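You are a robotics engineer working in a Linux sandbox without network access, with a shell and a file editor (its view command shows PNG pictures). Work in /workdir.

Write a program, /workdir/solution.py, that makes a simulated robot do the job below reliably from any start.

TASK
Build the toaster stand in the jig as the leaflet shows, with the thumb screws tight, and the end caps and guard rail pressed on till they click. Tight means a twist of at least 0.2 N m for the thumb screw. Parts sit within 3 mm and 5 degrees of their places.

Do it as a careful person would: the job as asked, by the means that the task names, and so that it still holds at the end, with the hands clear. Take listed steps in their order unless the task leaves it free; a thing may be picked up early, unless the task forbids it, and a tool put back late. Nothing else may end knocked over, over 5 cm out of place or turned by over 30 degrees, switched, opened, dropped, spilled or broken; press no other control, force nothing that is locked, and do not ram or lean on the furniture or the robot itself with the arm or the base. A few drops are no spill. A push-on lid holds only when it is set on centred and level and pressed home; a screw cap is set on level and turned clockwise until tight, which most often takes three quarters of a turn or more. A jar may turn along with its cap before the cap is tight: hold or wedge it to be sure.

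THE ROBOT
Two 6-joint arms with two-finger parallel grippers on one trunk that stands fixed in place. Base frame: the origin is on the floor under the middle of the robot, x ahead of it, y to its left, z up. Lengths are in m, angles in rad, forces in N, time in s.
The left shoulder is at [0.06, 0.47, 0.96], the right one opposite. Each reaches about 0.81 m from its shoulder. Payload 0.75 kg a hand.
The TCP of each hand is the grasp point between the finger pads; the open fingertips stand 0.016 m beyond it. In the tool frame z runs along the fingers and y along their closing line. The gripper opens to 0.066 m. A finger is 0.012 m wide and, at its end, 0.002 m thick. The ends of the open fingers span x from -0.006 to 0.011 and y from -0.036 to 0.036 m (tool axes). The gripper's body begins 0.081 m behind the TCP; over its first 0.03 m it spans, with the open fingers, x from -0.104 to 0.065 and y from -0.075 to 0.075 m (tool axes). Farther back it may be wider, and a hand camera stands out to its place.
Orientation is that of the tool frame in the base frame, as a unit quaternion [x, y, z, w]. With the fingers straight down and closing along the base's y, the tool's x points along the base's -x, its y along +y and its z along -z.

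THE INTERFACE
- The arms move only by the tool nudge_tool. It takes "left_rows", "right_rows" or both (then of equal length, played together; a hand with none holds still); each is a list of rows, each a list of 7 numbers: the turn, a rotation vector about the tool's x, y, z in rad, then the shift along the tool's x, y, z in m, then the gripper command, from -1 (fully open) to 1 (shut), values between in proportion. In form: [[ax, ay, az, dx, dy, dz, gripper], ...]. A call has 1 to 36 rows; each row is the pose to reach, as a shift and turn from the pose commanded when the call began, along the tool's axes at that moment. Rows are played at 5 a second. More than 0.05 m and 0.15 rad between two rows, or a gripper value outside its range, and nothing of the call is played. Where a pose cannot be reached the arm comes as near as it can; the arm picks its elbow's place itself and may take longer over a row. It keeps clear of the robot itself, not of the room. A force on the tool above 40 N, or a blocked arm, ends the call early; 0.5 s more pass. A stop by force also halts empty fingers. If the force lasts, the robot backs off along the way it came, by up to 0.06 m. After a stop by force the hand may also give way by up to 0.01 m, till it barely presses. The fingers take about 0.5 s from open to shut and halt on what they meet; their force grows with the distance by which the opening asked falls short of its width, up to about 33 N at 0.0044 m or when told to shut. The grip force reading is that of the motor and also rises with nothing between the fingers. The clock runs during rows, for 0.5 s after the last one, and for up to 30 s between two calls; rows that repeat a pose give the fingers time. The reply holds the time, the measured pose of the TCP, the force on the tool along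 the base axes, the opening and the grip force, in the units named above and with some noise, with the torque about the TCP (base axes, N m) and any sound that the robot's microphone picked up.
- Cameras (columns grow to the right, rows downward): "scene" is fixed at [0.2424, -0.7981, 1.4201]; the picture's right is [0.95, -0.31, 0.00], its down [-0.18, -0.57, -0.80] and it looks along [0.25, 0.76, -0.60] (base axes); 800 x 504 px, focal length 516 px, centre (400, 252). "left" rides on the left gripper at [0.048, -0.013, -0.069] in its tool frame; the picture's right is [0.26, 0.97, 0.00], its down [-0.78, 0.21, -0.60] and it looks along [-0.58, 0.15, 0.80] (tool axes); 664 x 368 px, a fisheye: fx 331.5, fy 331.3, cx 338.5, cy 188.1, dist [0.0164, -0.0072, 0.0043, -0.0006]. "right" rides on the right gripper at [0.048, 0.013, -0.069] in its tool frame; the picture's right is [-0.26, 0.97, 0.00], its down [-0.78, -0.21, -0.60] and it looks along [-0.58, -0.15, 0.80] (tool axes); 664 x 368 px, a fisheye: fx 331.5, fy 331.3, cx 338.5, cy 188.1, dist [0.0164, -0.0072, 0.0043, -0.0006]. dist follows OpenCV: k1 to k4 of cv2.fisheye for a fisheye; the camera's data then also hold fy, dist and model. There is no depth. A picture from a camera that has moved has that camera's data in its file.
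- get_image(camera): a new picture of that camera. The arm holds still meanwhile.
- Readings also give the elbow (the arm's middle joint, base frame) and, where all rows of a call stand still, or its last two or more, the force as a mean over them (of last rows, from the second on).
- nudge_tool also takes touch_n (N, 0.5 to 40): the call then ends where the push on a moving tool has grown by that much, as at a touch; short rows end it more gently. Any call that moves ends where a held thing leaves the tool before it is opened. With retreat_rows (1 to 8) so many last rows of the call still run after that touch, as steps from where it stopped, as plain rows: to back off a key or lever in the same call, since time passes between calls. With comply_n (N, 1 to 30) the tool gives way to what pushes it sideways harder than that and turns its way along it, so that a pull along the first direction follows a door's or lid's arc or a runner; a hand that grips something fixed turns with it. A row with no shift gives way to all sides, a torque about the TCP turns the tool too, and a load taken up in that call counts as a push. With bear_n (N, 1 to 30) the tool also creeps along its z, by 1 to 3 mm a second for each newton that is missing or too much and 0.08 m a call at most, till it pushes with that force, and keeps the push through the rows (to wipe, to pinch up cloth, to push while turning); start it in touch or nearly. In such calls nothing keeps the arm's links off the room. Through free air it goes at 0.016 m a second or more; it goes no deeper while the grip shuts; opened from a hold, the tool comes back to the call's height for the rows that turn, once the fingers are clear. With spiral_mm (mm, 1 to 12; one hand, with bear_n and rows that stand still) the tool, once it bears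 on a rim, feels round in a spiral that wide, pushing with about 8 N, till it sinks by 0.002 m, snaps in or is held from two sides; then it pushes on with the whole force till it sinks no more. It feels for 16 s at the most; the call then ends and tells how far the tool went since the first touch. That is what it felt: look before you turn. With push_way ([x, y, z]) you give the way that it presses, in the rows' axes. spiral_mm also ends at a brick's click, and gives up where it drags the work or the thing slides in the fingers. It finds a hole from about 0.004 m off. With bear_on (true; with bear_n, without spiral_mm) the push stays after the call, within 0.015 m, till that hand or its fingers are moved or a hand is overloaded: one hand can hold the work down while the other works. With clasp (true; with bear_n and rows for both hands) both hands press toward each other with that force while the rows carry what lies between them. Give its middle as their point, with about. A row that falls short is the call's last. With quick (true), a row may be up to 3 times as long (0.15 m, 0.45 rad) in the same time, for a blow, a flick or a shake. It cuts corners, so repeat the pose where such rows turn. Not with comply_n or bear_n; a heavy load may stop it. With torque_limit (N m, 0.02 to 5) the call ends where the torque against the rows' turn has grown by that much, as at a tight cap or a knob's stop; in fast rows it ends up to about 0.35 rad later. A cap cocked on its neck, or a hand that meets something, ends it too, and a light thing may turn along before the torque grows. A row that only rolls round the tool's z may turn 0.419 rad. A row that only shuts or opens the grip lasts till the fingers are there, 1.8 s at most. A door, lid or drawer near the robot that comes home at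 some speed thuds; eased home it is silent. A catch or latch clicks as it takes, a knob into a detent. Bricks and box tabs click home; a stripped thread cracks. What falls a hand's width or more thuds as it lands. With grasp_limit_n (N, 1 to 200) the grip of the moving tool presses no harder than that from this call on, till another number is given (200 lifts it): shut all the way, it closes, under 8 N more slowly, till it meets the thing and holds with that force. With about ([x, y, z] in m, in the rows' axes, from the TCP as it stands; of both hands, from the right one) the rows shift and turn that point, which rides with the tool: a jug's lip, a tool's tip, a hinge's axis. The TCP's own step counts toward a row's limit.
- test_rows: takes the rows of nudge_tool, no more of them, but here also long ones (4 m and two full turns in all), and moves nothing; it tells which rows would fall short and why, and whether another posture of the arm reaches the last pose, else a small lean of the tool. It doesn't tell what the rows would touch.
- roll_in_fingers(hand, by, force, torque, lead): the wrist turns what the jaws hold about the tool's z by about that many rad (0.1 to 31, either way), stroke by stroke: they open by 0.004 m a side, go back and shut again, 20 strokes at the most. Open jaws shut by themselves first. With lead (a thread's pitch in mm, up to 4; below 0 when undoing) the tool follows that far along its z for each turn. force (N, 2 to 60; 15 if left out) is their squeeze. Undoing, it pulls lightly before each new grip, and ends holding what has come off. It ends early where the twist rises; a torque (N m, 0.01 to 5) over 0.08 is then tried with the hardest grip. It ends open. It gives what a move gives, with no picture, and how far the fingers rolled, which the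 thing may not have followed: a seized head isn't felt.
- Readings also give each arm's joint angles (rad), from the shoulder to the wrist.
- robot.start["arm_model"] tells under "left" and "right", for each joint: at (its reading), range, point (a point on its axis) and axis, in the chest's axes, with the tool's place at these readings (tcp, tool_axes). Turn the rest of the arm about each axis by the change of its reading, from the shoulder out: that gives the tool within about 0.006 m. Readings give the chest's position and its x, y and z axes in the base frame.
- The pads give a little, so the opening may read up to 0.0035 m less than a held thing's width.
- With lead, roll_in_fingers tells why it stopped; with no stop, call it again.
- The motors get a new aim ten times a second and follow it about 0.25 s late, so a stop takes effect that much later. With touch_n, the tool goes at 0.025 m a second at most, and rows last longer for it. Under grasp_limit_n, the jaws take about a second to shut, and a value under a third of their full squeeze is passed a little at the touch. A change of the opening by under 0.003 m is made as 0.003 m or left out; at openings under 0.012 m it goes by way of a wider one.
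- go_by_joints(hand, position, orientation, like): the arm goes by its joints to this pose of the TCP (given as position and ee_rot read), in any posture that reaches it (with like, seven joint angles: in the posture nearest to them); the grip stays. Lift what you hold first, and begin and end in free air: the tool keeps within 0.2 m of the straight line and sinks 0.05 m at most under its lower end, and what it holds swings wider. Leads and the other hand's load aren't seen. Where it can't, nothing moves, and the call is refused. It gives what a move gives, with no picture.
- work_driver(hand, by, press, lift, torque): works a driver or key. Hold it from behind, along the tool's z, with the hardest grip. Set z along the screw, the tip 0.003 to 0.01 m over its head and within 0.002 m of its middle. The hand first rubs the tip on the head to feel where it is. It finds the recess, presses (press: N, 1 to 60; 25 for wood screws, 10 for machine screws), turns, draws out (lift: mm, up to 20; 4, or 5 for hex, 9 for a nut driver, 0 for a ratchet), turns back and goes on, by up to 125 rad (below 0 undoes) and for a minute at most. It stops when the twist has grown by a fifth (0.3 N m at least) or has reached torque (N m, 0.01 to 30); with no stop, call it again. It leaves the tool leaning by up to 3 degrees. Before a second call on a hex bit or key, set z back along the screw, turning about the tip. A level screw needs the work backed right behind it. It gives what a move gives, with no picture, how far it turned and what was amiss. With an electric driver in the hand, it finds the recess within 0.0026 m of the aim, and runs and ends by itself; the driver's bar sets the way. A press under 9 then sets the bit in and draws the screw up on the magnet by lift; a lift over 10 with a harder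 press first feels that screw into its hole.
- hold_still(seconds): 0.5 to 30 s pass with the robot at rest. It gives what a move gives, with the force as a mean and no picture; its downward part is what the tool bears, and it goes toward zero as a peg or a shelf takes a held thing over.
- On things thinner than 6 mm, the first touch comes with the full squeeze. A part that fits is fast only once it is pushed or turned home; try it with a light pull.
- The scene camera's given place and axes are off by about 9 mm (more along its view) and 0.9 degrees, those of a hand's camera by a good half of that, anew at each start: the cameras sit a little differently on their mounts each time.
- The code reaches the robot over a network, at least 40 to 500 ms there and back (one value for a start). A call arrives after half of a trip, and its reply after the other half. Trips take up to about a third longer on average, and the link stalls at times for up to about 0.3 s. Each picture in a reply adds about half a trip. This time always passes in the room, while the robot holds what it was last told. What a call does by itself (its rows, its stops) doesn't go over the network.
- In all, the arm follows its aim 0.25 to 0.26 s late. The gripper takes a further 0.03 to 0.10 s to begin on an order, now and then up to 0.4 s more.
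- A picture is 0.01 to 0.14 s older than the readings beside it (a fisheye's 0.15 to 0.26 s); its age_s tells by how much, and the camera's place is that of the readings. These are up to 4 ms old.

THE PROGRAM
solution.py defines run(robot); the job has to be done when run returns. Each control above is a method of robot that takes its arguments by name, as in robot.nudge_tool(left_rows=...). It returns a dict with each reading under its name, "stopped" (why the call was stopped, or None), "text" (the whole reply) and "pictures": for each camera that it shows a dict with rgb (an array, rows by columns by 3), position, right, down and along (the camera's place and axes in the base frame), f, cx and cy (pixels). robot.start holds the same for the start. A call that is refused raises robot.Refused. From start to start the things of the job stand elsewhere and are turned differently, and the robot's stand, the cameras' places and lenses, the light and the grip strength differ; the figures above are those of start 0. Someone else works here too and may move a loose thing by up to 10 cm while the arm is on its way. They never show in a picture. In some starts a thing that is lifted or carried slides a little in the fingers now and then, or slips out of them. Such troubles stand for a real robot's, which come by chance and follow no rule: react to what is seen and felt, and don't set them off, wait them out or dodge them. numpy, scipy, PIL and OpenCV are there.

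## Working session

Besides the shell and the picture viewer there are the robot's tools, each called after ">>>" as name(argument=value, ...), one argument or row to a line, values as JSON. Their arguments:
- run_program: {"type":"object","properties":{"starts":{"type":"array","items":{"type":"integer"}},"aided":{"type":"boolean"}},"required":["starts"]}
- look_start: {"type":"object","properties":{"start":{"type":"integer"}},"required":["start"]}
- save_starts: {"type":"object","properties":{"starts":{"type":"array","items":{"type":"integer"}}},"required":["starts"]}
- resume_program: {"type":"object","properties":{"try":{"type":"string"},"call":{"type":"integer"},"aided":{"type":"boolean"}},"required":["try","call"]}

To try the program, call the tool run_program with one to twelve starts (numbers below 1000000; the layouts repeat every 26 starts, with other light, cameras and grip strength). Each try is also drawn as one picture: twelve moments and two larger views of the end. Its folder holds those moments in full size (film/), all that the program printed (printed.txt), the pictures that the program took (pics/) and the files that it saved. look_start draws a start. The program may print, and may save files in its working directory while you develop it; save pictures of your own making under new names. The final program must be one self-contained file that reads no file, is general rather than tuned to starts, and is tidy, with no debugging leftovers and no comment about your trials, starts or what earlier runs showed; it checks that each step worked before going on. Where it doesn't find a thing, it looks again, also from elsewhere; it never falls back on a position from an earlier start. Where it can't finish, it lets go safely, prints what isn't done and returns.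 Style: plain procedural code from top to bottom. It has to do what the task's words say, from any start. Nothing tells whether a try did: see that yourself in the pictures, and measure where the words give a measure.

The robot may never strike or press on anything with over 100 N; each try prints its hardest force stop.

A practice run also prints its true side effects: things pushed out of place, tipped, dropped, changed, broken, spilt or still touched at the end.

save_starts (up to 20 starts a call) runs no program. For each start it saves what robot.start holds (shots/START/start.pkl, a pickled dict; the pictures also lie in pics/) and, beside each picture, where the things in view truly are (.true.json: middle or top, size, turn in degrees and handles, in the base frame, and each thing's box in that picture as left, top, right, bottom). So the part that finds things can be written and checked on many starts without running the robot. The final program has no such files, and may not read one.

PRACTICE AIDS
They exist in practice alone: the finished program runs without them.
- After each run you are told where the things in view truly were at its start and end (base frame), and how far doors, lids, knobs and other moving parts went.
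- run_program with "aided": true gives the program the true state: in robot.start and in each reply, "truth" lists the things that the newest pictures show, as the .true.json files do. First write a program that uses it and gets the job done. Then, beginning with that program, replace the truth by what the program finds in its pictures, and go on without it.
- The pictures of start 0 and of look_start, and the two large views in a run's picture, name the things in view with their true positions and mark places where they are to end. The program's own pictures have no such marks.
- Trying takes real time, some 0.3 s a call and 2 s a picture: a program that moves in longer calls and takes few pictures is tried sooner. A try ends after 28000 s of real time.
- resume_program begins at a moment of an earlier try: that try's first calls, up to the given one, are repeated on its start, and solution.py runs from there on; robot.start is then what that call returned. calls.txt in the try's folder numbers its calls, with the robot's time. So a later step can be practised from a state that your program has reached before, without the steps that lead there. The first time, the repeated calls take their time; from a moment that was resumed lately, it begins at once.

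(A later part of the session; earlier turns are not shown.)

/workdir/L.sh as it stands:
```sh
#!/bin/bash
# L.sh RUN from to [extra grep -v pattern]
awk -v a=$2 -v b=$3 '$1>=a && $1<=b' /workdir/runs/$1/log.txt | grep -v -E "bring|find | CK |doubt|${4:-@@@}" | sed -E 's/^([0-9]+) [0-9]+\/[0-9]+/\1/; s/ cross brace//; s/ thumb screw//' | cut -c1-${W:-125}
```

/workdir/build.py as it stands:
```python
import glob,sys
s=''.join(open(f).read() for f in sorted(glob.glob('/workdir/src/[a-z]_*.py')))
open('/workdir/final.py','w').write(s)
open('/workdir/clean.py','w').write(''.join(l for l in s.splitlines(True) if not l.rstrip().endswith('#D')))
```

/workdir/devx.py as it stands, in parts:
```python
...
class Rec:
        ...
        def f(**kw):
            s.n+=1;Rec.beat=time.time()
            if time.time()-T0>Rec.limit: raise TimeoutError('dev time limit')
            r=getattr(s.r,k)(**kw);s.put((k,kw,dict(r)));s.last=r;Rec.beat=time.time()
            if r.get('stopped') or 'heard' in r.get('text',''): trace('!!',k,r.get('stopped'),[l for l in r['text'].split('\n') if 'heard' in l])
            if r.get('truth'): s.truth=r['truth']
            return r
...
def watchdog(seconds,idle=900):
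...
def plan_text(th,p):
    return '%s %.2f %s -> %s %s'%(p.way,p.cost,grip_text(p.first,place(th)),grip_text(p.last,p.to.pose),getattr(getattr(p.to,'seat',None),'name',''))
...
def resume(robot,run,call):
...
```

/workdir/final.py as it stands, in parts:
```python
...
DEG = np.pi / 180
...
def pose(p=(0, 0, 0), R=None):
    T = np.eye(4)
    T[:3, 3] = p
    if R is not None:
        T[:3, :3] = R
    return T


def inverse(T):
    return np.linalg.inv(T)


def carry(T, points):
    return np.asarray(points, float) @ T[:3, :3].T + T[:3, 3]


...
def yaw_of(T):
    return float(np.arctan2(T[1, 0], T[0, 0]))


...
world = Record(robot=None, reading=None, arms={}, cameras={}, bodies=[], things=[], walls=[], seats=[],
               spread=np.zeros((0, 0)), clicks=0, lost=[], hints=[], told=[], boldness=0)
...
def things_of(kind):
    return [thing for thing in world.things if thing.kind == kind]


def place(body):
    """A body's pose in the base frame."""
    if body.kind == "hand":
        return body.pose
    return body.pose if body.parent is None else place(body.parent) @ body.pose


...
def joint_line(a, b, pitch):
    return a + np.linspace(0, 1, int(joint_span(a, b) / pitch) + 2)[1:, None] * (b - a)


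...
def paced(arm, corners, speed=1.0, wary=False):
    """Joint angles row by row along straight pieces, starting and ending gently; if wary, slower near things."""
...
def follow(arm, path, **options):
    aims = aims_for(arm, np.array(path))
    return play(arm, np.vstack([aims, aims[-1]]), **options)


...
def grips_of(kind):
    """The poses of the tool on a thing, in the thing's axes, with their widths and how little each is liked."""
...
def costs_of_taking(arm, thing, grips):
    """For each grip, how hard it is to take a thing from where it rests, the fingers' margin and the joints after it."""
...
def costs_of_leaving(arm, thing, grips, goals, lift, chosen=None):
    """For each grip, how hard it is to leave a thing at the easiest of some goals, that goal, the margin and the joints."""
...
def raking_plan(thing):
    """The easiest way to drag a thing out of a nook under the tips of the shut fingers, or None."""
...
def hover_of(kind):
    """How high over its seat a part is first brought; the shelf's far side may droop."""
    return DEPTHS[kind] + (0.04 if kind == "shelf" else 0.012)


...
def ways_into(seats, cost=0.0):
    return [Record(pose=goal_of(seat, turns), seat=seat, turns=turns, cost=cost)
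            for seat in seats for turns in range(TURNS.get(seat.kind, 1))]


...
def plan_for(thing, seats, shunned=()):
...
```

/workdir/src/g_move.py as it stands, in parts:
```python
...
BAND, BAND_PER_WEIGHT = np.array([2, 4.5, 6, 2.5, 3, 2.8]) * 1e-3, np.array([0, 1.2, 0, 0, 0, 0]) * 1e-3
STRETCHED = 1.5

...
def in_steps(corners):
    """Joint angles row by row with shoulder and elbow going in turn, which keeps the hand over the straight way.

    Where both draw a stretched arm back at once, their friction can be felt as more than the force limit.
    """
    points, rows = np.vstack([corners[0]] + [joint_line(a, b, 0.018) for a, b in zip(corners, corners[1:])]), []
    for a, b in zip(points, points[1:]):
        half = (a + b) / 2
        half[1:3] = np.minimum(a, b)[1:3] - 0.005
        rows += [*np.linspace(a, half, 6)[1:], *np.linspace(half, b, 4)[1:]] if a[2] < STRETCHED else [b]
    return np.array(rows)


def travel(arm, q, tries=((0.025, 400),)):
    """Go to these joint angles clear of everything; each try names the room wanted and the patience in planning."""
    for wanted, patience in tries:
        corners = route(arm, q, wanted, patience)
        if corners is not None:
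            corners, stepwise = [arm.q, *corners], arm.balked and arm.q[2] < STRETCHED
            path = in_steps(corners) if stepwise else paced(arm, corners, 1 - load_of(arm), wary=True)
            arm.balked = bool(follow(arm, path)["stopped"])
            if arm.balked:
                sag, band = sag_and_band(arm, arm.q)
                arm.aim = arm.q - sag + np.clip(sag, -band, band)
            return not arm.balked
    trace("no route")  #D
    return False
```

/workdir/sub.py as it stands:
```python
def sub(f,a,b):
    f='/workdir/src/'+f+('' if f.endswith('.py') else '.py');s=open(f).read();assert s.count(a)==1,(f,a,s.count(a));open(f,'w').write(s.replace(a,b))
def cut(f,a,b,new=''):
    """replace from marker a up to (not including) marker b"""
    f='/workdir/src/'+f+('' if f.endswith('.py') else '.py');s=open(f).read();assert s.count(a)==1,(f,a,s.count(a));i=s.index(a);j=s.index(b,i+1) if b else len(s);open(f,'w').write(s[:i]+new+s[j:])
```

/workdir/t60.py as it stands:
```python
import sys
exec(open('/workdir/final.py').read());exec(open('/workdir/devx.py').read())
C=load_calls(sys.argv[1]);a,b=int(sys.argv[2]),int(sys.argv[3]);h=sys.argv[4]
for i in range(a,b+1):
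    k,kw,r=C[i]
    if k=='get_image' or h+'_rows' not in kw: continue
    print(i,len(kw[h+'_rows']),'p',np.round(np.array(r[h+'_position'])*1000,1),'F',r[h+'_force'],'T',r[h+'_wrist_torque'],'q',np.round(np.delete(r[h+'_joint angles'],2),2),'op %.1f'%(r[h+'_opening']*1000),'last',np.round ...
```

>>> resume_program(
  try="045_start184",
  call=73,
)

```text
start 184: the program ran to its end; ended at 267 s after 24 calls; force stops 0; side effects: ts frame0 is still touched; picture: runs/048_start184/film.png
truly, at the start (base frame, m): assembly jig middle [0.603, -0.09, 0.764], turned -90.0 degrees; side frame middle [0.518, -0.46, 0.851], turned 90.0 degrees; side frame middle [0.518, -0.525, 0.851], turned 90.0 degrees; cross brace middle [0.518, -0.318, 0.764], turned 0.0 degrees; cross brace middle [0.518, -0.362, 0.764], turned 0.0 degrees; cross brace middle [0.518, -0.406, 0.764], turned 0.0 degrees; steel shelf middle [0.523, 0.222, 0.77], turned 0.0 degrees; utensil hook middle [0.386, 0.034, 0.754], turned -34.0 degrees; utensil hook middle [0.43, 0.065, 0.754], turned -173.0 degrees; utensil hook middle [0.397, -0.109, 0.754], turned 111.0 degrees; utensil hook middle [0.435, -0.262, 0.754], turned 125.0 degrees; utensil hook middle [0.396, -0.176, 0.754], turned 69.0 degrees; guard rail middle [0.523, 0.365, 0.781], turned 0.0 degrees; thumb screw middle [0.342, 0.068, 0.758], turned -127.0 degrees; end cap middle [0.361, -0.122, 0.758], turned -90.0 degrees; thumb screw middle [0.399, -0.032, 0.758], turned 95.0 degrees
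truly, at the end (base frame, m): assembly jig middle [0.603, -0.09, 0.764], turned -90.0 degrees; side frame middle [0.6, 0.055, 0.988], turned -82.0 degrees; side frame middle [0.518, -0.525, 0.851], turned 90.0 degrees; cross brace middle [0.518, -0.318, 0.764], turned 0.0 degrees; cross brace middle [0.518, -0.362, 0.764], turned 0.0 degrees; cross brace middle [0.518, -0.406, 0.764], turned 0.0 degrees; steel shelf middle [0.482, 0.247, 0.77], turned -1.0 degrees; utensil hook middle [0.386, 0.034, 0.754], turned -34.0 degrees; utensil hook middle [0.43, 0.065, 0.754], turned -173.0 degrees; utensil hook middle [0.397, -0.109, 0.754], turned 111.0 degrees; utensil hook middle [0.435, -0.262, 0.754], turned 125.0 degrees; utensil hook middle [0.396, -0.176, 0.754], turned 69.0 degrees; guard rail middle [0.523, 0.365, 0.781], turned 0.0 degrees; thumb screw middle [0.342, 0.068, 0.758], turned -127.0 degrees; end cap middle [0.361, -0.122, 0.758], turned -90.0 degrees; thumb screw middle [0.399, -0.032, 0.758], turned 95.0 degrees
[  0.  34.  17. -18.  -5.   6.] [ 2. 19.  6.  2.  3.  3.] 0.3
. [-23 -16] [0 0] [-4 -3 -2] [1.3 1.3]
. [-28 -16] [ 1 -1] [ 5  4 -4] [3.  1.2]
. [-33 -16] [ 0 -1] [ 6  4 -5] [3.7 1.5]
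. [-38 -16] [ 1 -2] [14 10 -7] [5.1 1.3]
. [-43 -16] [ 0 -2] [17 11 -9] [6.1 1.6]
. [-48 -16] [-1  7] [ 25  17 -12] [8.5 1.9]
. [-53 -16] [-2  7] [ 13   8 -12] [8.  3.1]
. [-58 -16] [-10   8] [ 22  15 -11] [7.6 1.9]
. [-63 -16] [-14   7] [ 18  12 -13] [9. 3.]
. [-68 -16] [-21   9] [ 16  11 -10] [7.2 2.3]
. [-73 -16] [-24   9] [ 13   9 -12] [8.8 3.5]
. [-78 -16] [-30  10] [ 14  11 -10] [7.5 2.7]
. [-98 -16] [-48   5] [ 20  14 -10] [7.8 2.3]
. [-118  -16] [-70   7] [ -1   0 -10] [6.9 4.1]
. [-148  -16] [-101    6] [ 21  14 -10] [8.6 2.6]
. [-178  -16] [-132    7] [23 16 -8] [8.3 2.2]
. [-178  -11] [-133   11] [24 17 -8] [8.3 2. ]
. [-178   -6] [-134   16] [25 17 -7] [7.6 1.5]
. [-178   -1] [-135   17] [20 12 -7] [7.1 1.9]
. [-178    4] [-135   21] [21 14 -7] [6.9 1.6]
. [-178    9] [-136   29] [18 12 -7] [6.6 1.7]
. [-178   14] [-137   30] [20 14 -6] [6.1 1.2]
. [-178   19] [-137   33] [21 14 -7] [6.7 1.4]
. [-178   24] [-138   40] [20 14 -7] [7.  1.6]
```

```bash
cd /workdir && cat > solution.py <<'EOF'
exec(open('/workdir/final.py').read());exec(open('/workdir/devx.py').read())
def run(robot):
    watchdog(900);resume(Rec(robot),'045_start184',73)
    arm=world.arms['right'];q0=arm.q.copy()
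    def steps(a0,b0,n,out,size,down):
        rows=[];pts=np.vstack([a0,joint_line(a0,b0,size)]);s=np.linspace(0,1,n+1)[1:,None];s=s*s*(3-2*s)
        for a,b in zip(pts,pts[1:]):
            half=(a+b)/2;half[1:3]=np.minimum(a,b)[1:3]-(down,out)
            rows+=[*(a+s*(half-a)),*np.linspace(half,b,5)[1:]]
        return rows
    V=[(6,.005,.018,.005),(12,.005,.018,.003),(12,.015,.018,.003),(12,.03,.018,.003),(24,.03,.036,.003),(24,.06,.036,.003)];res={v:'' for v in V}
    for k in range(6):
        for v in V:
            follow(arm,paced(arm,[arm.q,q0-(0,.01,-.01,0,0,0),q0],0.2));follow(arm,[q0,q0])
            r=follow(arm,steps(arm.q,q0+(0,-.11,.1,0,0,0),*v));res[v]+='S' if r['stopped'] else '.'
    for v in V: print(v,res[v])
EOF
```

```text
(no output)
```

>>> resume_program(
  try="045_start184",
  call=73,
)

```text
start 184: the program ran to its end; ended at 661 s after 126 calls; force stops 21, the hardest at 40 N; side effects: ts frame0 is still touched; ts frame0 does not stay where it was left; picture: runs/049_start184/film.png
truly, at the start (base frame, m): assembly jig middle [0.603, -0.09, 0.764], turned -90.0 degrees; side frame middle [0.518, -0.46, 0.851], turned 90.0 degrees; side frame middle [0.518, -0.525, 0.851], turned 90.0 degrees; cross brace middle [0.518, -0.318, 0.764], turned 0.0 degrees; cross brace middle [0.518, -0.362, 0.764], turned 0.0 degrees; cross brace middle [0.518, -0.406, 0.764], turned 0.0 degrees; steel shelf middle [0.523, 0.222, 0.77], turned 0.0 degrees; utensil hook middle [0.386, 0.034, 0.754], turned -34.0 degrees; utensil hook middle [0.43, 0.065, 0.754], turned -173.0 degrees; utensil hook middle [0.397, -0.109, 0.754], turned 111.0 degrees; utensil hook middle [0.435, -0.262, 0.754], turned 125.0 degrees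; utensil hook middle [0.396, -0.176, 0.754], turned 69.0 degrees; guard rail middle [0.523, 0.365, 0.781], turned 0.0 degrees; thumb screw middle [0.342, 0.068, 0.758], turned -127.0 degrees; end cap middle [0.361, -0.122, 0.758], turned -90.0 degrees; thumb screw middle [0.399, -0.032, 0.758], turned 95.0 degrees
truly, at the end (base frame, m): assembly jig middle [0.603, -0.09, 0.764], turned -90.0 degrees; side frame middle [0.594, 0.047, 0.942], turned -83.0 degrees; side frame middle [0.518, -0.525, 0.851], turned 90.0 degrees; cross brace middle [0.518, -0.318, 0.764], turned 0.0 degrees; cross brace middle [0.518, -0.362, 0.764], turned 0.0 degrees; cross brace middle [0.518, -0.406, 0.764], turned 0.0 degrees; steel shelf middle [0.482, 0.247, 0.77], turned -1.0 degrees; utensil hook middle [0.386, 0.034, 0.754], turned -34.0 degrees; utensil hook middle [0.43, 0.065, 0.754], turned -173.0 degrees; utensil hook middle [0.397, -0.109, 0.754], turned 111.0 degrees; utensil hook middle [0.435, -0.262, 0.754], turned 125.0 degrees; utensil hook middle [0.396, -0.176, 0.754], turned 69.0 degrees; guard rail middle [0.523, 0.365, 0.781], turned 0.0 degrees; thumb screw middle [0.342, 0.068, 0.758], turned -127.0 degrees; end cap middle [0.361, -0.122, 0.758], turned -90.0 degrees; thumb screw middle [0.399, -0.032, 0.758], turned 95.0 degrees
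(6, 0.005, 0.018, 0.005) SSSSSS
(12, 0.005, 0.018, 0.003) SSSS.S
(12, 0.015, 0.018, 0.003) ......
(12, 0.03, 0.018, 0.003) ......
(24, 0.03, 0.036, 0.003) ..S.SS
(24, 0.06, 0.036, 0.003) .SSSS.
```

```bash
cd /workdir && cat > /tmp/e.py <<'EOF'
exec(open('sub.py').read())
s=open('src/g_move.py').read();a=s.index('    points, rows = np.vstack([corners[0]]');b=s.index('def travel(')
s=s[:a]+'''    points, rows = np.vstack([corners[0]] + [joint_line(a, b, 0.018) for a, b in zip(corners, corners[1:])]), []
    eased = 0.5 - 0.5 * np.cos(np.linspace(0, np.pi, 13)[1:, None])
    for a, b in zip(points, points[1:]):
        half = (a + b) / 2
        half[1:3] = np.minimum(a, b)[1:3] - (0.003, 0.02)
        rows += [*(a + eased * (half - a)), *np.linspace(half, b, 5)[1:]] if a[2] < STRETCHED and b[1] < a[1] else [b]
    return np.array(rows)


'''+s[b:]
open('src/g_move.py','w').write(s)
sub('g_move','STRETCHED = 1.5','STRETCHED = 1.35')
EOF
python /tmp/e.py; python build.py; grep -n "raked" src/*.py | cut -c1-200; grep -n "def raking_plan" -A42 src/j_grasp.py;  awk '$1>=36 && $1<=86' runs/045_start191/log.txt | grep -v -E "CK|find .* - " | cut -c1-140 | head -30
```

```text
src/e_world.py:27:                   raked=0, moves=0, combed=0, name=f"{kind} {len(world.bodies)}")
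src/j_grasp.py:362:        return raking_plan(thing) if world.boldness and thing.raked < 3 and thing.kind in (*SMALL, "brace") else None
src/l_hands.py:307:    arm.grip, thing.raked = 1.0, thing.raked + 1
206:def raking_plan(thing):
207-    """The easiest way to drag a thing out of a nook under the tips of the shut fingers, or None."""
208-    T, placed, plans = place(thing), obstacles([thing]), []
209-    middle = carry(T, (-0.005, 0, 0.0065)) if thing.kind == "hook" else middle_of(thing.form, T)
210-    top = np.append(middle[:2], carry(T, thing.form.corners)[:, 2].max())
211-    balls = placed_balls(raised(T, 2 * MM), thing.form.balls)
212-    shifts = 0.03 * spin(np.arange(24) * np.pi / 12, 2)[:, :, 0]
213-    moving = balls + np.pad(shifts, ((0, 0), (0, 1)))[:, None, None] * np.linspace(0.25, 1, 4)[:, None, None]
214-    probes = np.pad((top + shifts)[:, None] + np.outer((0.005, 0.02, 0.035, 0.05), Z), ((0, 0), (0, 0), (0, 1)))
215-    merits = gaps_to(probes.reshape(-1, 4), placed).reshape(len(shifts), -1).mean(1)
216-    merits += 2 * np.minimum(room_gap(moving, placed), 0).sum(1)
217-    shift = shifts[np.argmax(merits - np.maximum(place(things_of("jig")[0])[0, 3] - 0.25 - (top + shifts)[:, 0], 0))]
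218-    tools = [pose(top, turn(a * DEG * Z) @ turn(tilt * DEG * axis) @ turn(np.pi * Y)) @ pose((-0.004, 0, -0.016))
219-             for a in range(0, 360, 15) for tilt in range(-50, 51, 10) for axis in (X, Y)]
220-    for arm in world.arms.values():
221-        touching = np.array(tools)
222-        tips = hand_at(arm, touching, np.zeros(len(tools)))
223-        touching[:, :3, 3] += top - tips[np.arange(len(tools)), (tips[..., 2] - tips[..., 3]).argmin(1), :3] + MM * Z
224-        ends = pose(shift) @ touching
225-        costs = reach_cost(arm, 0, touching, ends, backed(touching, BACK_OFF)) + RANDOM.random(len(tools)) + touching[:, 2, 2]
226-        for poses in (touching, ends):
227-            costs += room_cost(arm, poses, np.full(len(tools), -2 * LEAST_MARGIN), 0.005, placed)[0]
228-        grip = Record(arm=arm, tool=inverse(T) @ touching[costs.argmin()], margin=0)
229-        plans.append(Record(way="rake", cost=20 + costs.min(), first=grip, last=grip, to=Record(pose=shifted(T, shift))))
230-    return cheapest(plans)
231-
232-
233-def some_of(costs, count):
234-    """A mixed choice of the cheaper grips, as a mask."""
235-    chosen = np.zeros(len(costs), bool)
236-    chosen[np.argsort(costs - RANDOM.gumbel(size=len(costs)))[:count]] = True
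237-    return chosen & np.isfinite(costs)
238-
239-
240-def hands_apart(giver, taker, grips, a, b):
241-    """For pairs of grips on one thing, how near the two hands come to each other."""
242-    sets = []
243-    for arm, chosen in ((giver, a), (taker, b)):
244-        openings = grips.widths[chosen] + 2 * MARGINS[-1]
245-        balls = hand_at(arm, grips.tools[chosen], openings - MARGINS[-1])[:, ::2]
246-        sets.append((balls, hand_at(arm, backed(grips.tools[chosen], 0.015), openings)[:, 1::2]))
247-    ours, theirs = (np.concatenate(pair, 1).astype(np.float32) for pair in sets)
248-    flat = theirs.reshape(-1, 4)
41 135/16 find cap * [302.8 -74.1 759.1] tilt 1.10 fit 0.82 hue 0.76 n 178
41 140/17 find cap * [304.6 -200.0 758.7] tilt 2.68 fit 0.89 hue 0.75 n 158
41 146/18 find cap * [303.3 -116.0 759.0] tilt 0.38 fit 0.85 hue 0.74 n 161
41 151/19 find cap * [303.8 -157.9 758.6] tilt 0.52 fit 0.83 hue 0.72 n 167
41 158/20 find screw * [301.0 19.3 771.8] tilt 0.63 fit 0.82 hue 0.76 n 165
41 163/21 find screw * [300.2 65.4 771.5] tilt 1.94 fit 0.80 hue 0.78 n 184
41 168/22 find screw * [302.1 -26.8 771.7] tilt 1.55 fit 0.81 hue 0.77 n 148
41 173/23 find screw * [299.3 111.6 772.0] tilt 1.32 fit 0.82 hue 0.70 n 182
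41 196/27 find hook * [351.0 -172.6 755.5] tilt 83.3 fit 0.79 hue 0.68 n 337
41 203/28 find hook * [337.7 -21.3 756.7] tilt 86.9 fit 0.86 hue 0.69 n 305
41 209/29 find hook * [361.0 -140.8 785.6] tilt 1.60 fit 0.85 hue 0.66 n 263
41 242/36 find hook * [402.7 -40.2 757.1] tilt 80.9 fit 0.78 hue 0.55 n 226
41 266/44 find hook * [379.5 115.8 756.2] tilt 107.1 fit 0.75 hue 0.79 n 434
41 266/44 PLAN draw 1.94 l t0 az-169 m9 [-97   3  22] -> l t0 az-169 m9 [-97   3  22]  0
44 283/44 before shelf 6 (0.85 331) 
45 284/44 bring 0.60 0.10
46 285/44 before shelf 6 (0.84 350) 
47 286/44 bring 1.13 0.60
48 288/44 shut 14.7 of 14.6
53 300/45 PLAN none
53 300/45 PLAN none
53 300/45 PLAN none
53 307/48 PLAN hook 27 rake 19.25 r t10 az0 m0 [-42   1  17] -> r t10 az0 m0 [-42   1  17]  1
56 316/49 bring 1.39 -0.55
70 355/56 find hook * [402.3 -42.5 754.7] tilt 77.1 fit 0.78 hue 0.56 n 173
70 358/59 PLAN hook 29 rake 19.43 r t0 az150 m0 [-39  -1  14] -> r t0 az150 m0 [-39  -1  14]  1
73 370/59 bring 1.24 0.63
85 398/66 find hook * [403.9 -41.1 756.6] tilt 79.9 fit 0.77 hue 0.15 n 217
85 402/70 PLAN hook 30 rake 19.22 r t0 az171 m0 [-43   1  12] -> r t0 az171 m0 [-43   1  12]  1
```

```bash
cd /workdir && sed -n '/^def plan_move/,$p' src/j_grasp.py; cat t93.py | head -20; ls runs/045_start191/ck | sort -n | head -8
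```

```text
def plan_move(thing, goals, lodgings, shunned):
    """The next leg of the easiest way of a thing to one of its goals, or None: two grips and what lies between."""
    arms, holder = list(world.arms.values()), in_hand(thing)
    grips, starts, ends, plans = grips_with_own(holder) if holder else grips_of(thing.kind), {}, {}, []
    for arm in arms:
        own = (np.arange(len(grips.costs)) == 0) & (arm is holder)
        starts[arm.name] = costs_in_place(arm, grips, own) if holder else costs_of_taking(arm, thing, grips)
        ends[arm.name] = costs_of_leaving(arm, thing, grips, goals, hover_of(thing.kind))
        ends[arm.name].costs += 2 * grips.costs
        for grip in shunned:
            if grip.arm is arm and arm is not holder:
                (ends if holder else starts)[arm.name].costs += 2 * ramp(abs(grips.tools - grip.tool).max((1, 2)), 0.6, 0)
    if not any(np.isfinite(end.costs).any() for end in ends.values()):
        return None
    if not any(np.isfinite(start.costs).any() for start in starts.values()):
        return raking_plan(thing) if world.boldness and thing.raked < 3 and thing.kind in (*SMALL, "brace") else None

    def carrying(way, arm, end, more):
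        start = starts[arm.name]
        total = start.costs + end.costs + way_cost(thing, start.q, end.q) + more
        k = total.argmin()
        return Record(way=way, cost=total[k], first=grip_of(arm, grips, k, start.margins[k]),
                      last=grip_of(arm, grips, k, end.margins[k]), to=end.goals[k])

    def handing(arm, end):
        return hand_over_plan(thing, grips, arm, starts[arm.name], end)

    def good_enough():
        return cheapest(plans) and cheapest(plans).cost < 3 + 2 * bool(holder)

    plans += [carrying("direct", arm, ends[arm.name], -grips.costs) for arm in arms]
    if not good_enough():
        plans += [handing(arm, ends[other_arm(arm).name]) for arm in arms]
    stops = [] if good_enough() or not goals[0].seat else stations_for(thing) + lodgings
    stops = stops and stops_on_the_way(thing, grips, stops, ends)
    if stops:
        plans += [carrying("stop", arm, costs_of_leaving(arm, thing, grips, stops, 0.03, some_of(starts[arm.name].costs, 40)), 0)
                  for arm in arms]
    if stops and not cheapest(plans):
        chosen = some_of(grips.costs, 250)
        plans += [handing(arm, costs_of_leaving(other_arm(arm), thing, grips, stops[:20], 0.03, chosen)) for arm in arms]
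    if world.boldness and not holder and thing.kind in SMALL:
        anyhow = {name: Record(**vars(start), goals=goals[:1] * len(grips.costs)) for name, start in starts.items()}
        plans += [carrying("set aside", arm, anyhow[arm.name], 15) for arm in arms]
    return cheapest(plans)
# t93.py RUN ck a b x y z : crops round a world point in pictures a..b (world from ck, moved by readings + landmarks)
import sys
exec(open('/workdir/final.py').read());exec(open('/workdir/devx.py').read())
def trace(*a): pass
run,ck,a,b=sys.argv[1],*map(int,sys.argv[2:5]);P=np.array(list(map(float,sys.argv[5:8])))*MM
resume(None,run,ck);C=load_calls(run);ims=[]
for i in range(a,b+1):
    k,kw,r=C[i]
    if k!='get_image': take_reading(r);continue
    v=picture_of(kw['camera'],r);measure_things(v,landmarks())
    u,w=pixels_of(v,P)
    if not in_picture(v,np.array([u,w])) or (P-v.pose[:3,3])@v.pose[:3,2]<0.02: continue
    R=int(np.clip(0.06/norm(P-v.pose[:3,3])*v.focal[0],30,150));sc=150/R
    im=cv2.resize((255*(v.rgb[:,:,::-1]/255.)**.75).astype(np.uint8),None,fx=sc,fy=sc,interpolation=cv2.INTER_CUBIC)
    im=np.pad(im,((300,300),(300,300),(0,0)));x,y=int(u*sc)+300,int(w*sc)+300
    im=im[y-150:y+150,x-150:x+150].copy();cv2.putText(im,f'{i} {v.camera} {norm(P-v.pose[:3,3]):.2f}',(5,16),0,.5,(255,0,255),2);cv2.circle(im,(150,150),3,(0,0,255),1);ims.append(im)
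sheet(ims[:18],cols=6)
41.pkl
53.pkl
58.pkl
75.pkl
90.pkl
104.pkl
119.pkl
133.pkl
```

```bash
cd /workdir && python t93.py 045_start191 53 53 90 402 -40 756; python t60.py 045_start191 54 58 right | cut -c1-190; python t60.py 045_start191 72 75 right | cut -c1-190; python - <<'EOF' 2>&1 | tail -12
exec(open('/workdir/final.py').read());exec(open('/workdir/devx.py').read())
resume(None,'045_start191',53)
for t in world.things:
    if t.kind in('jig','small tray') or t.name=='hook 27': print(t.name,np.round(place(t)[:3]*[1,1,1,1e3],2).tolist())
world.boldness=1
h=[t for t in world.things if t.name=='hook 27'][0];p=raking_plan(h);print(p.to.pose[:3,3]-place(h)[:3,3])
EOF
grep -n "small tray\|def small_tray\|def jig_pieces\|def hook_pieces" -A0 src/b_forms.py; sed -n '/^def jig_pieces/,/^def /p;/^def small_tray/,/^def /p;/^def hook_pieces/,/^def /p' src/b_forms.py
```

```text
54 18 p [405.2 -58.3 828.7] F [-6.7, -9.3, 2.1] T [-0.21, 0.18, -0.02] q [ 0.9   0.7   1.3  -0.1   1.02  1.02] op 0.0 last [  -0.8   -6.5    2.  -109.9  424.9  296.6] 
56 5 p [409.5 -64.3 793.1] F [1.8, 1.6, 3.7] T [-0.18, 0.21, -0.05] q [ 0.89  0.75  1.33 -0.11  0.93  1.05] op 0.0 last [  0.8   0.    1.4   0.6 -10.1  38.9] 
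57 16 p [422.7 -38.9 791.4] F [1.7, 1.5, -7.6] T [0.3, -0.08, 0.01] q [ 0.9   0.86  1.14 -0.1   1.03  1.04] op 0.0 last [ -2.   -0.7  -0.4 -16.9  37.5 -17.3] 
58 5 p [414.  -41.3 826.7] F [2.0, 3.2, -7.6] T [0.14, -0.22, 0.06] q [ 0.91  0.78  1.15 -0.09  1.1   1.03] op 0.0 last [  0.2   0.5  -0.2   4.1  -0.2 -37.6] 
73 5 p [408.1 -58.3 788.1] F [1.5, 1.1, 4.2] T [-0.15, 0.26, -0.02] q [ 0.84  0.82  1.21  0.07  1.06 -1.99] op 0.0 last [ 0.9  0.2  0.8  1.5  2.8 41.5] 
74 17 p [420.6 -32.9 787.4] F [2.9, 2.5, -7.9] T [0.26, -0.12, -0.04] q [ 0.86  0.93  1.    0.07  1.17 -1.98] op 0.0 last [  1.9   0.8  -1.    4.8 -38.2 -20.3] 
75 5 p [419.  -34.4 825.2] F [4.6, 5.0, -7.8] T [0.24, -0.1, -0.01] q [ 0.86  0.87  0.99  0.07  1.24 -1.97] op 0.0 last [ -0.1   0.   -0.   -0.6   0.3 -37.6] 
jig 5 [[1.0, 0.01, -0.0, 554.64], [-0.01, 1.0, -0.0, -43.64], [0.0, 0.0, 1.0, 740.01]]
small tray 11 [[1.0, -0.02, -0.0, 301.76], [0.02, 1.0, 0.0, -41.58], [0.0, -0.0, 1.0, 741.22]]
hook 27 [[-0.05, 0.96, 0.28, 406.22], [-0.22, 0.26, -0.94, -58.17], [-0.97, -0.11, 0.2, 746.12]]
[0.015 0.026 0.   ]
20:def jig_pieces():
--
71:def hook_pieces():
--
91:def small_tray_pieces():
--
128:    "small tray": shape(small_tray_pieces(), 2),
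def jig_pieces():
    pieces = [box(0, 0, 125, 170, 0, 12, "steel")]
    for x in SIDES:
        for y in SIDES:
            pieces += [box(x * POST_X, y * FRAME_Y, 14, 14, 12, 48, "orange"),
                       mark(oblong(x * POST_X, y * FRAME_Y, 10.2, 10.2, 48))]
    return pieces


def frame_pieces():
def hook_pieces():
    """The tab hangs from the origin; the wire is on the side of -x."""
    bend = [(-21 + 10 * np.cos(a), 0, -32 - 10 * np.sin(a)) for a in np.linspace(0, np.pi, 7)]
    return [box(-5, 0, 9.6, 6.9, 0, 13, "white"), box(0, 0, 2.7, 5.1, -16.5, 0, "white"),
            *wire([(-11, 0, 0), *bend, (-31, 0, -24)], 1.5)]


def frame_tray_pieces():
def small_tray_pieces():
    pieces = [box(32, 0, 55, 175, 0, 8.3, "wood"), box(81.5, 0, 4, 125, 8.3, 58.5, "wood")]
    pieces += [box(71.2, k * POCKET_PITCH, 6.3, 8.5, 44.5, 58.5, "wood") for k in range(-2, 3)]
    return pieces + [rod((0, 153 - 46.3 * k, 8.3), (0, 153 - 46.3 * k, 22.7), 10, "wood") for k in range(4)]


def finger_pieces(side):
```

View /workdir/v/c.png

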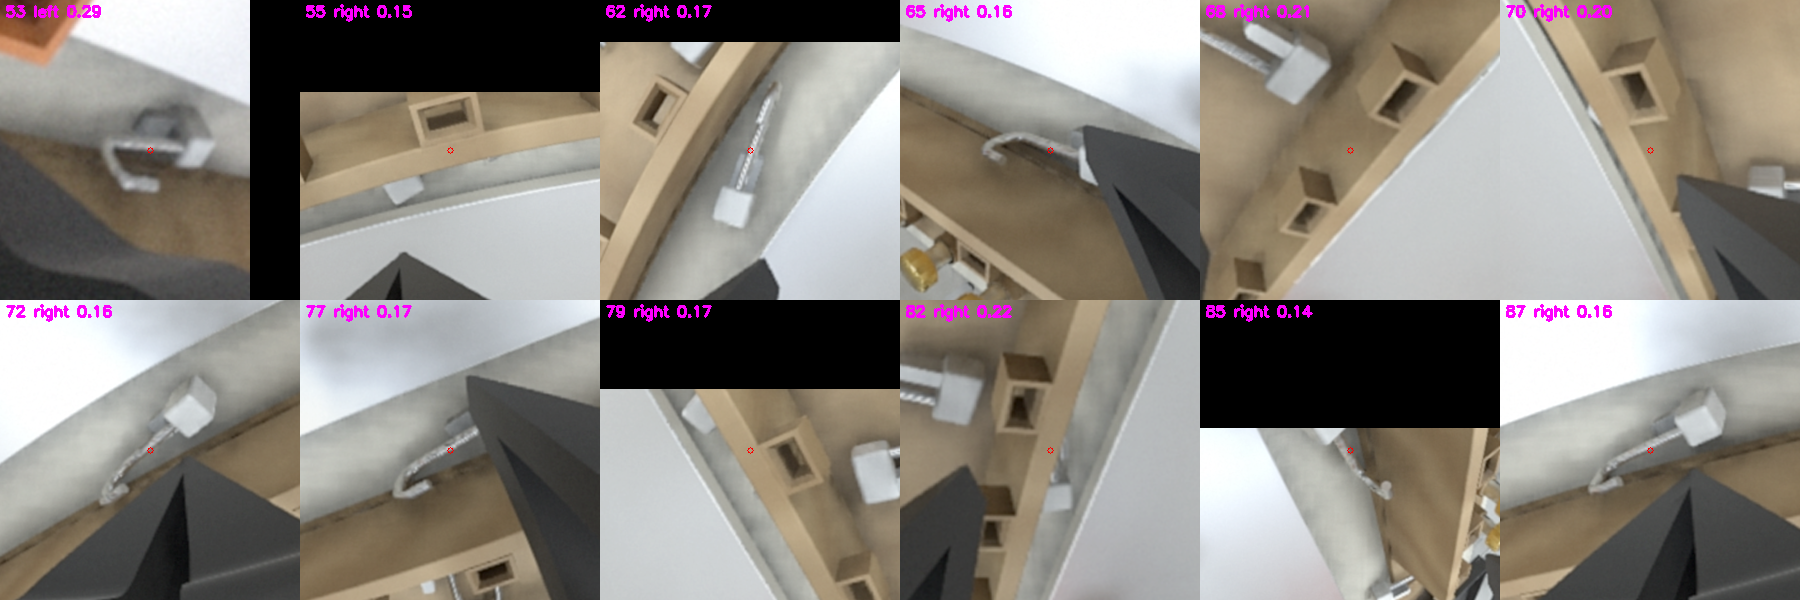

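```bash
cd /workdir && sed -n '/^def forget/,/^def /p' src/e_world.py; grep -n "world.lost" src/*.py | cut -c1-170; sed -n 18,30p src/e_world.py;  W=150 ./L.sh 045_start196 760 830 "sink|view|held|twists" | tail -32
```

```text
def forget(thing):
    """The thing is not where it was thought to be."""
    attach(thing, None)
    world.things = [other for other in world.things if other is not thing]
    world.lost.append(thing)


def things_of(kind):
src/e_world.py:36:    world.lost.append(thing)
src/i_find.py:243:    expected = usual_places(kind) + [lost.pose for lost in world.lost if lost.kind == kind]
src/z_job.py:104:    hints = world.lost[::-1] + sorted(world.hints, key=lambda hint: -hint.merit)
src/z_job.py:209:    shunned, troubles, in_vain, lost = [], 0, 0, len(world.lost)
src/z_job.py:214:            if len(world.lost) > lost and not holders:
src/z_job.py:215:                seek_round(kind, middle_of(FORMS[kind], world.lost[-1].pose), 4)
src/z_job.py:216:                lost = len(world.lost)
src/z_job.py:236:                lost = len(world.lost)
    body.slot = slice(n, n + len(spread))
    world.spread = np.pad(world.spread, (0, len(spread)))
    world.spread[body.slot, body.slot] = spread
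    world.bodies.append(body)
    return body


def add_thing(kind, T, spread):
    thing = Record(kind=kind, form=FORMS[kind], pose=T, parent=None, mass=MASSES.get(kind, 0.02), done=False, lodged=False,
                   raked=0, moves=0, combed=0, name=f"{kind} {len(world.bodies)}")
    world.things.append(thing)
    return enrol(thing, spread)

808 turned 6.40 [0.8 0.0 0.6 0.4 0.6 0.5 4.6 3.6] 0.05
824 down? (0.85 72) -0.80 0.51 
824 PLAN none
824 excess -4.01 [0.3 0.3 0.1] [-3.7 -4.2 -0.1]
824 PLAN none
824 excess -4.01 [0.3 0.3 0.1] [-3.7 -4.2 -0.1]
824 PLAN none
824 from home [-0.3 -0.3 -0.1] 0.22
```

```bash
cd /workdir && grep -E "PLAN|TROUBLE|!!|find screw \*|slide|excess" runs/045_start190/log.txt | awk '$1>380' | grep -v slide | cut -c1-170 | head -40; grep -E "find screw" runs/045_start196/log.txt | cut -c1-110 | head -20
```

```text
446 1278/89 excess 4.16 [-26.7 -36.1 0.0] [-3.5 -3.6 -0.0]
446 1280/91 PLAN screw 21 direct 0.67 r t29 az122 m9 [ 0  0 28] -> r t30 az58 m9 [ 0  0 28] back right thumb screw 0
459 1305/93 PLAN screw 21 direct 0.50 r t28 az123 m5 [ 1  0 27] -> r t30 az55 m9 [ 1  0 27] back right thumb screw 0
534 1566/101 PLAN screw 22 direct 1.40 r t51 az97 m9 [-3 -5 30] -> r t50 az43 m9 [-3 -5 30] back left thumb screw 0
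544 1582/102 PLAN screw 22 direct 1.09 r t51 az95 m5 [-4 -7 29] -> r t55 az58 m9 [-4 -7 29] back left thumb screw 0
691 2155/109 PLAN screw 23 direct 0.69 r t30 az106 m9 [ 6  0 25] -> r t30 az103 m9 [ 6  0 25] front right thumb screw 0
704 2179/110 PLAN screw 23 direct 0.49 r t31 az105 m5 [ 5  0 26] -> r t31 az88 m9 [ 5  0 26] front right thumb screw 0
705 2182/110 !! nudge_tool stopped in row 6 (right hand): the held thing left the tool; the commanded pose is now the measured one (heard: thud)
707 2184/110 TROUBLE it has slipped out of the fingers
717 2210/115 PLAN screw 20 direct 4.77 r t14 az75 m9 [-3 10 22] -> r t70 az88 m9 [-3 10 22] front right thumb screw 0
728 2236/116 PLAN screw 20 direct 1.46 r t14 az74 m5 [-3 12 24] -> r t70 az103 m9 [-3 12 24] front right thumb screw 0
818 2640/121 PLAN none
1029 3282/225 excess 3.94 [-26.6 -36.0 0.5] [-3.3 -3.4 -0.5]
1029 3282/225 PLAN none
1237 3886/317 excess 3.83 [-26.5 -36.0 0.6] [-3.2 -3.3 -0.6]
1237 3886/317 PLAN none
41 157/21 find screw * [312.0 -120.1 771.0] tilt 9.03 fit 0.71 hue 0.76 n 208
41 163/22 find screw * [278.5 -37.3 757.4] tilt 50.5 fit 0.72 hue 0.66 n 151
41 170/23 find screw * [309.2 15.8 773.2] tilt 1.33 fit 0.77 hue 0.74 n 192
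41 176/24 find screw - [379.3 -9.2 753.1] tilt 63.4 fit 0.67 hue 0.44 n 61
41 179/25 find screw - [374.2 -15.7 756.1] tilt 91.1 fit 0.57 hue 0.17 n 86
41 184/26 find screw - [275.9 -44.9 746.4] tilt 82.7 fit 0.64 hue 0.25 n 55
41 191/27 find screw - [301.5 -131.0 777.4] tilt 65.9 fit 0.62 hue 0.10 n 163
41 195/28 find screw - [308.2 24.6 755.5] tilt 60.7 fit 0.55 hue 0.11 n 77
55 280/43 find screw - [373.5 -3.0 770.2] tilt 152.9 fit 0.58 hue 0.48 n 130
55 280/44 find screw - [294.9 -48.3 778.6] tilt 143.2 fit 0.56 hue 0.29 n 268
55 281/44 find screw - [320.5 -116.4 792.9] tilt 127.6 fit 0.60 hue 0.19 n 207
55 282/45 find screw - [317.9 5.5 782.2] tilt 70.5 fit 0.54 hue 0.27 n 178
55 283/46 find screw - [370.4 7.4 779.1] tilt 155.0 fit 0.47 hue 0.10 n 155
80 328/50 find screw * [387.5 -1.6 758.3] tilt 72.3 fit 0.82 hue 0.77 n 181
```

```bash
cd /workdir && python t60.py 045_start190 696 707 right | cut -c1-175; W=150 ./L.sh 045_start190 692 707; grep -E "PLAN screw" runs/045_start196/log.txt | cut -c1-150; grep -c "slipped out" runs/0{34,35,38,39,44,45}*/log.txt | grep -v ":0"; python - <<'EOF' 2>&1 | tail -22
exec(open('/workdir/final.py').read());exec(open('/workdir/devx.py').read())
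resume(None,'045_start196',824)
for t in world.things:
    if t.kind in('screw','small tray','jig'): print(t.name,t.done,np.round(place(t)[:3,3]*1e3),np.round(place(t)[:3,2],2),t.raked,t.moves)
seats=[s for s in world.seats if s.kind=='screw' and not s.thing];t=[t for t in things_of('screw') if not t.done][0];g=grips_of('screw')
for world.boldness in range(3):
    for arm in world.arms.values():
        a=costs_of_taking(arm,t,g).costs;b=costs_of_leaving(arm,t,g,ways_into(seats),hover_of('screw')).costs
        print(world.boldness,arm.name,np.isfinite(a).sum(),np.isfinite(b).sum(),np.isfinite(a+b).sum())
    p=plan_for(t,seats);print(p and plan_text(t,p))
EOF
```

```text
697 4 p [369.   16.5 787.6] F [-7.6, -8.5, 4.1] T [-0.1, 0.29, 0.16] q [0.85 0.85 1.25 0.61 0.88 1.71] op 43.0 last [ 0.2  0.4 -0.3 -0.1  0.8 20. ] 
698 1 p [369.5  17.2 787.8] F [-2.4, -4.1, 2.8] T [-0.26, 0.18, 0.2] q [0.85 0.85 1.25 0.61 0.87 1.71] op 24.1 last [ 0. -0.  0.  0.  0.  0.] 
699 4 p [369.4  17.3 796.6] F [0.0, 0.4, -8.0] T [0.21, -0.23, -0.18] q [0.85 0.84 1.24 0.6  0.9  1.74] op 24.1 last [ -1.2   0.6  -0.8  15.9   4.  -23.7] 
701 4 p [370.1  17.1 810.6] F [10.8, 13.0, -8.0] T [0.24, -0.18, -0.22] q [0.85 0.81 1.25 0.59 0.91 1.74] op 24.1 last [  0.3  -0.2   0.3   2.   -2.4 -10.7] 
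703 4 p [370.4  17.4 824.1] F [7.1, 8.3, -6.7] T [0.24, -0.21, -0.21] q [0.85 0.78 1.25 0.58 0.92 1.76] op 24.1 last [ -0.4   0.3  -0.5  10.8   1.3 -11.4] 
705 19 p [361.8 -17.9 946.1] F [0.1, 0.0, 1.7] T [-0.14, 0.2, 0.12] q [0.82 0.49 1.35 0.54 1.06 1.88] op 0.0 last [  -7.2   -0.7   18.  -252.9   29.3 -305. ] 
706 1 p [362.3 -17.8 945.6] F [7.0, 7.1, 1.4] T [-0.2, 0.19, 0.18] q [0.82 0.49 1.35 0.54 1.06 1.88] op 54.8 last [-0.  0. -0.  0.  0. -0.] 
707 5 p [367.3 -37.7 988.8] F [1.0, -0.2, -6.7] T [0.24, -0.19, -0.18] q [0.78 0.41 1.35 0.52 1.14 1.89] op 54.8 last [ -2.1   1.3  -1.   10.4   1.  -57.4] 
694 before screw 23 (0.87 56) 
696 before screw 23 (0.88 61) 
698 shut 24.1 of 25.2
700 tray 0.93 102.0 0.93 
702 tray 0.92 104.0 0.92 
703 lifted 24.1
704 held 0.85 68.0 [0.0 0.1 0.0 0.0 -0.0 0.1] op 24.1
704 view right (0.88 73) 
704 PLAN screw 23 direct 0.49 r t31 az105 m5 [ 5  0 26] -> r t31 az88 m9 [ 5  0 26] front right 0
705 !! nudge_tool stopped in row 6 (right hand): the held thing left the tool; the commanded pose is now the measured one (heard: thud)
707 TROUBLE it has slipped out of the fingers
491 1225/99 PLAN screw 22 direct 0.67 r t29 az119 m9 [ 0  0 28] -> r t30 az60 m9 [ 0  0 28] back right thumb screw 0
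500 1240/101 PLAN screw 22 direct 0.52 r t29 az119 m5 [ 0  0 27] -> r t30 az59 m9 [ 0  0 27] back right thumb screw 0
581 1451/107 PLAN screw 20 direct 1.31 r t43 az-67 m9 [-1  6 30] -> r t50 az45 m9 [-1  6 30] back left thumb screw 0
592 1465/108 PLAN screw 20 direct 1.37 r t43 az-67 m5 [-2  9 31] -> r t47 az45 m9 [-2  9 31] back left thumb screw 0
724 1828/114 PLAN screw 21 direct 1.21 r t16 az107 m9 [-1  4 31] -> r t40 az90 m9 [-1  4 31] front right thumb screw 0
733 1844/115 PLAN screw 21 direct 0.97 r t15 az111 m5 [-1  7 31] -> r t42 az90 m9 [-1  7 31] front right thumb screw 0
runs/035_start103/log.txt:1
runs/038_start106/log.txt:1
runs/038_start112/log.txt:1
runs/038_start114/log.txt:1
runs/039_start147/log.txt:2
runs/039_start163/log.txt:1
runs/044_start160/log.txt:2
runs/044_start168/log.txt:3
runs/044_start172/log.txt:3
runs/045_start190/log.txt:1
jig 5 False [ 559. -136.  740.] [-0.  0.  1.] 0 0
small tray 11 False [ 312. -116.  739.] [-0.01  0.    1.  ] 0 0
screw 20 True [603.   4. 927.] [0.   0.01 1.  ] 0 0
screw 21 True [ 515. -277.  926.] [ 0.01 -0.01  1.  ] 0 0
screw 22 True [ 604. -276.  927.] [-0.02  0.02  1.  ] 0 0
screw 28 False [394. -10. 755.] [-0.86  0.41  0.31] 0 0
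0 left 0 480 0
0 right 0 456 0
None
1 left 0 480 0
1 right 0 480 0
None
2 left 0 504 0
2 right 0 480 0
None
```

```bash
cd /workdir && grep -E "small tray" runs/045_start196/log.txt | cut -c1-120 | head; python - <<'EOF' 2>&1 | tail -32
exec(open('/workdir/final.py').read());exec(open('/workdir/devx.py').read())
cks=sorted(int(f[:-4]) for f in os.listdir('runs/045_start196/ck'));last=None
for ck in cks:
    resume(None,'045_start196',ck);t=things_of('small tray')[0];j=things_of('jig')[0]
    p=np.round((inverse(j.pose)@t.pose)[:3,3]*1e3)
    if last is None or abs(p-last).max()>1.5: print(ck,p,np.round(yaw_of(t.pose)/DEG,1),[(s.name,np.round(carry(inverse(t.pose),place(s)[:3,3])*1e3).tolist(),s.parent and s.parent.kind) for s in things_of('screw') if s.name=='screw 28']);last=p
EOF
sed -n '/^def follow_up/,/^def /p;/^def look(/,/^def /p;/^def measure_things/,/^def /p;/^def sights_of/,/^def /p;/^def unsettle(/,/^def /p' src/e_world.py
```

```text
27 68/9 find small tray * [342.9 -110.0 769.6] tilt 0.30 fit 0.71 hue 0.55 n 1213
36 107/13 follow up small tray 11 False 0.52 0.54 [311.2 -111.5 739.7]
159 479/61 follow up small tray 11 False 0.54 0.63 [312.3 -121.3 739.8]
264 759/70 follow up small tray 11 False 0.55 0.57 [311.7 -111.9 739.5]
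292 831/72 follow up small tray 11 False 0.55 0.66 [311.0 -116.8 739.5]
432 1112/91 follow up small tray 11 False 0.55 0.65 [310.8 -116.2 739.5]
436 1118/92 follow up small tray 11 False 0.51 nan [310.8 -116.6 739.5]
494 1232/100 follow up small tray 11 False 0.57 0.59 [313.9 -116.6 739.4]
500 1239/100 follow up small tray 11 False 0.50 0.59 [314.0 -116.6 739.4]
728 1834/114 follow up small tray 11 False 0.54 0.66 [312.6 -116.4 739.4]
55 [-248.   27.   -0.] 1.3 []
733 [-247.   21.   -0.] 1.7 [('screw 28', [85.0, 104.0, 15.0], 'small tray')]
def unsettle(thing, turn_deg, shift_mm):
    """A thing at rest may have been pushed about a little."""
    tilt = 0.02 if thing.kind == "jig" or "tray" in thing.kind else 0.15
    loosen(thing, size_of((tilt * turn_deg, tilt * turn_deg, turn_deg), (shift_mm, shift_mm, tilt * shift_mm)),
           middle_of(thing.form, place(thing)))


def root_of(body):
def measure_things(view, things):
    """Fit the things to a picture, the surest first."""
    for thing in sorted(things, key=lambda t: np.trace(world.spread[t.slot, t.slot][3:, 3:]) - 1e-9 * len(t.form.rank)):
        view.fits[thing.name] = measure(view, thing, thing.form, place(thing), thing_hulls(thing))
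    refresh(view)


def fit_of_all(views, things):
def sights_of(views, root, group, spacing):
    pieces = thing_hulls()
    return [(view, outline(view, thing.form, place(thing), pieces, view.hulls, spacing),
             step_at(root.pose[:3, 3], place(thing)[:3, 3]))
            for view in views for thing in group]


def comb_round(views, root, group):
def follow_up(view, root, group):
    """If a thing and what it bears fit a picture poorly, see whether they have been pushed aside or put elsewhere."""
    before, views = fit_of_all([view], group), [view]
    for far in (False, True) if before < 0.45 and root.combed < 4 else (False,) if before < 0.58 else ():
        if far and view.camera != "scene":
            views.append(picture_of("scene"))
            measure_things(views[1], group)
            if fit_of_all(views[1:], group) > 0.62:
                break
        spread, fits, states = world.spread.copy(), dict(view.fits), [dict(vars(body)) for body in world.bodies]
        if far:
            comb_round(views, root, group)
        unsettle(root, 2, 7)
        for each, thing in itertools.product(views[::-1], sorted(group, key=lambda thing: -fits[thing.name][1])):
            measure_things(each, [thing])
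        trace("follow up", root.name, far, before, fit_of_all(views, group), root.pose[:3, 3] / MM)  #D
        if fit_of_all(views, group) > max(before + 0.15, 0.68):
            break
        world.spread, view.fits = spread, fits
        for body, state in zip(world.bodies, states):
            vars(body).update(state)
        root.combed += far
        refresh(view)


def fit_near(thing, views, T, spread):
def look(camera, things=None):
    view, things = picture_of(camera), world.things if things is None else things
    measure_things(view, things)
    for root in things:
        if root.parent is None and root.kind not in SMALL:
            follow_up(view, root, [thing for thing in things if root_of(thing) is root])
    return view
```

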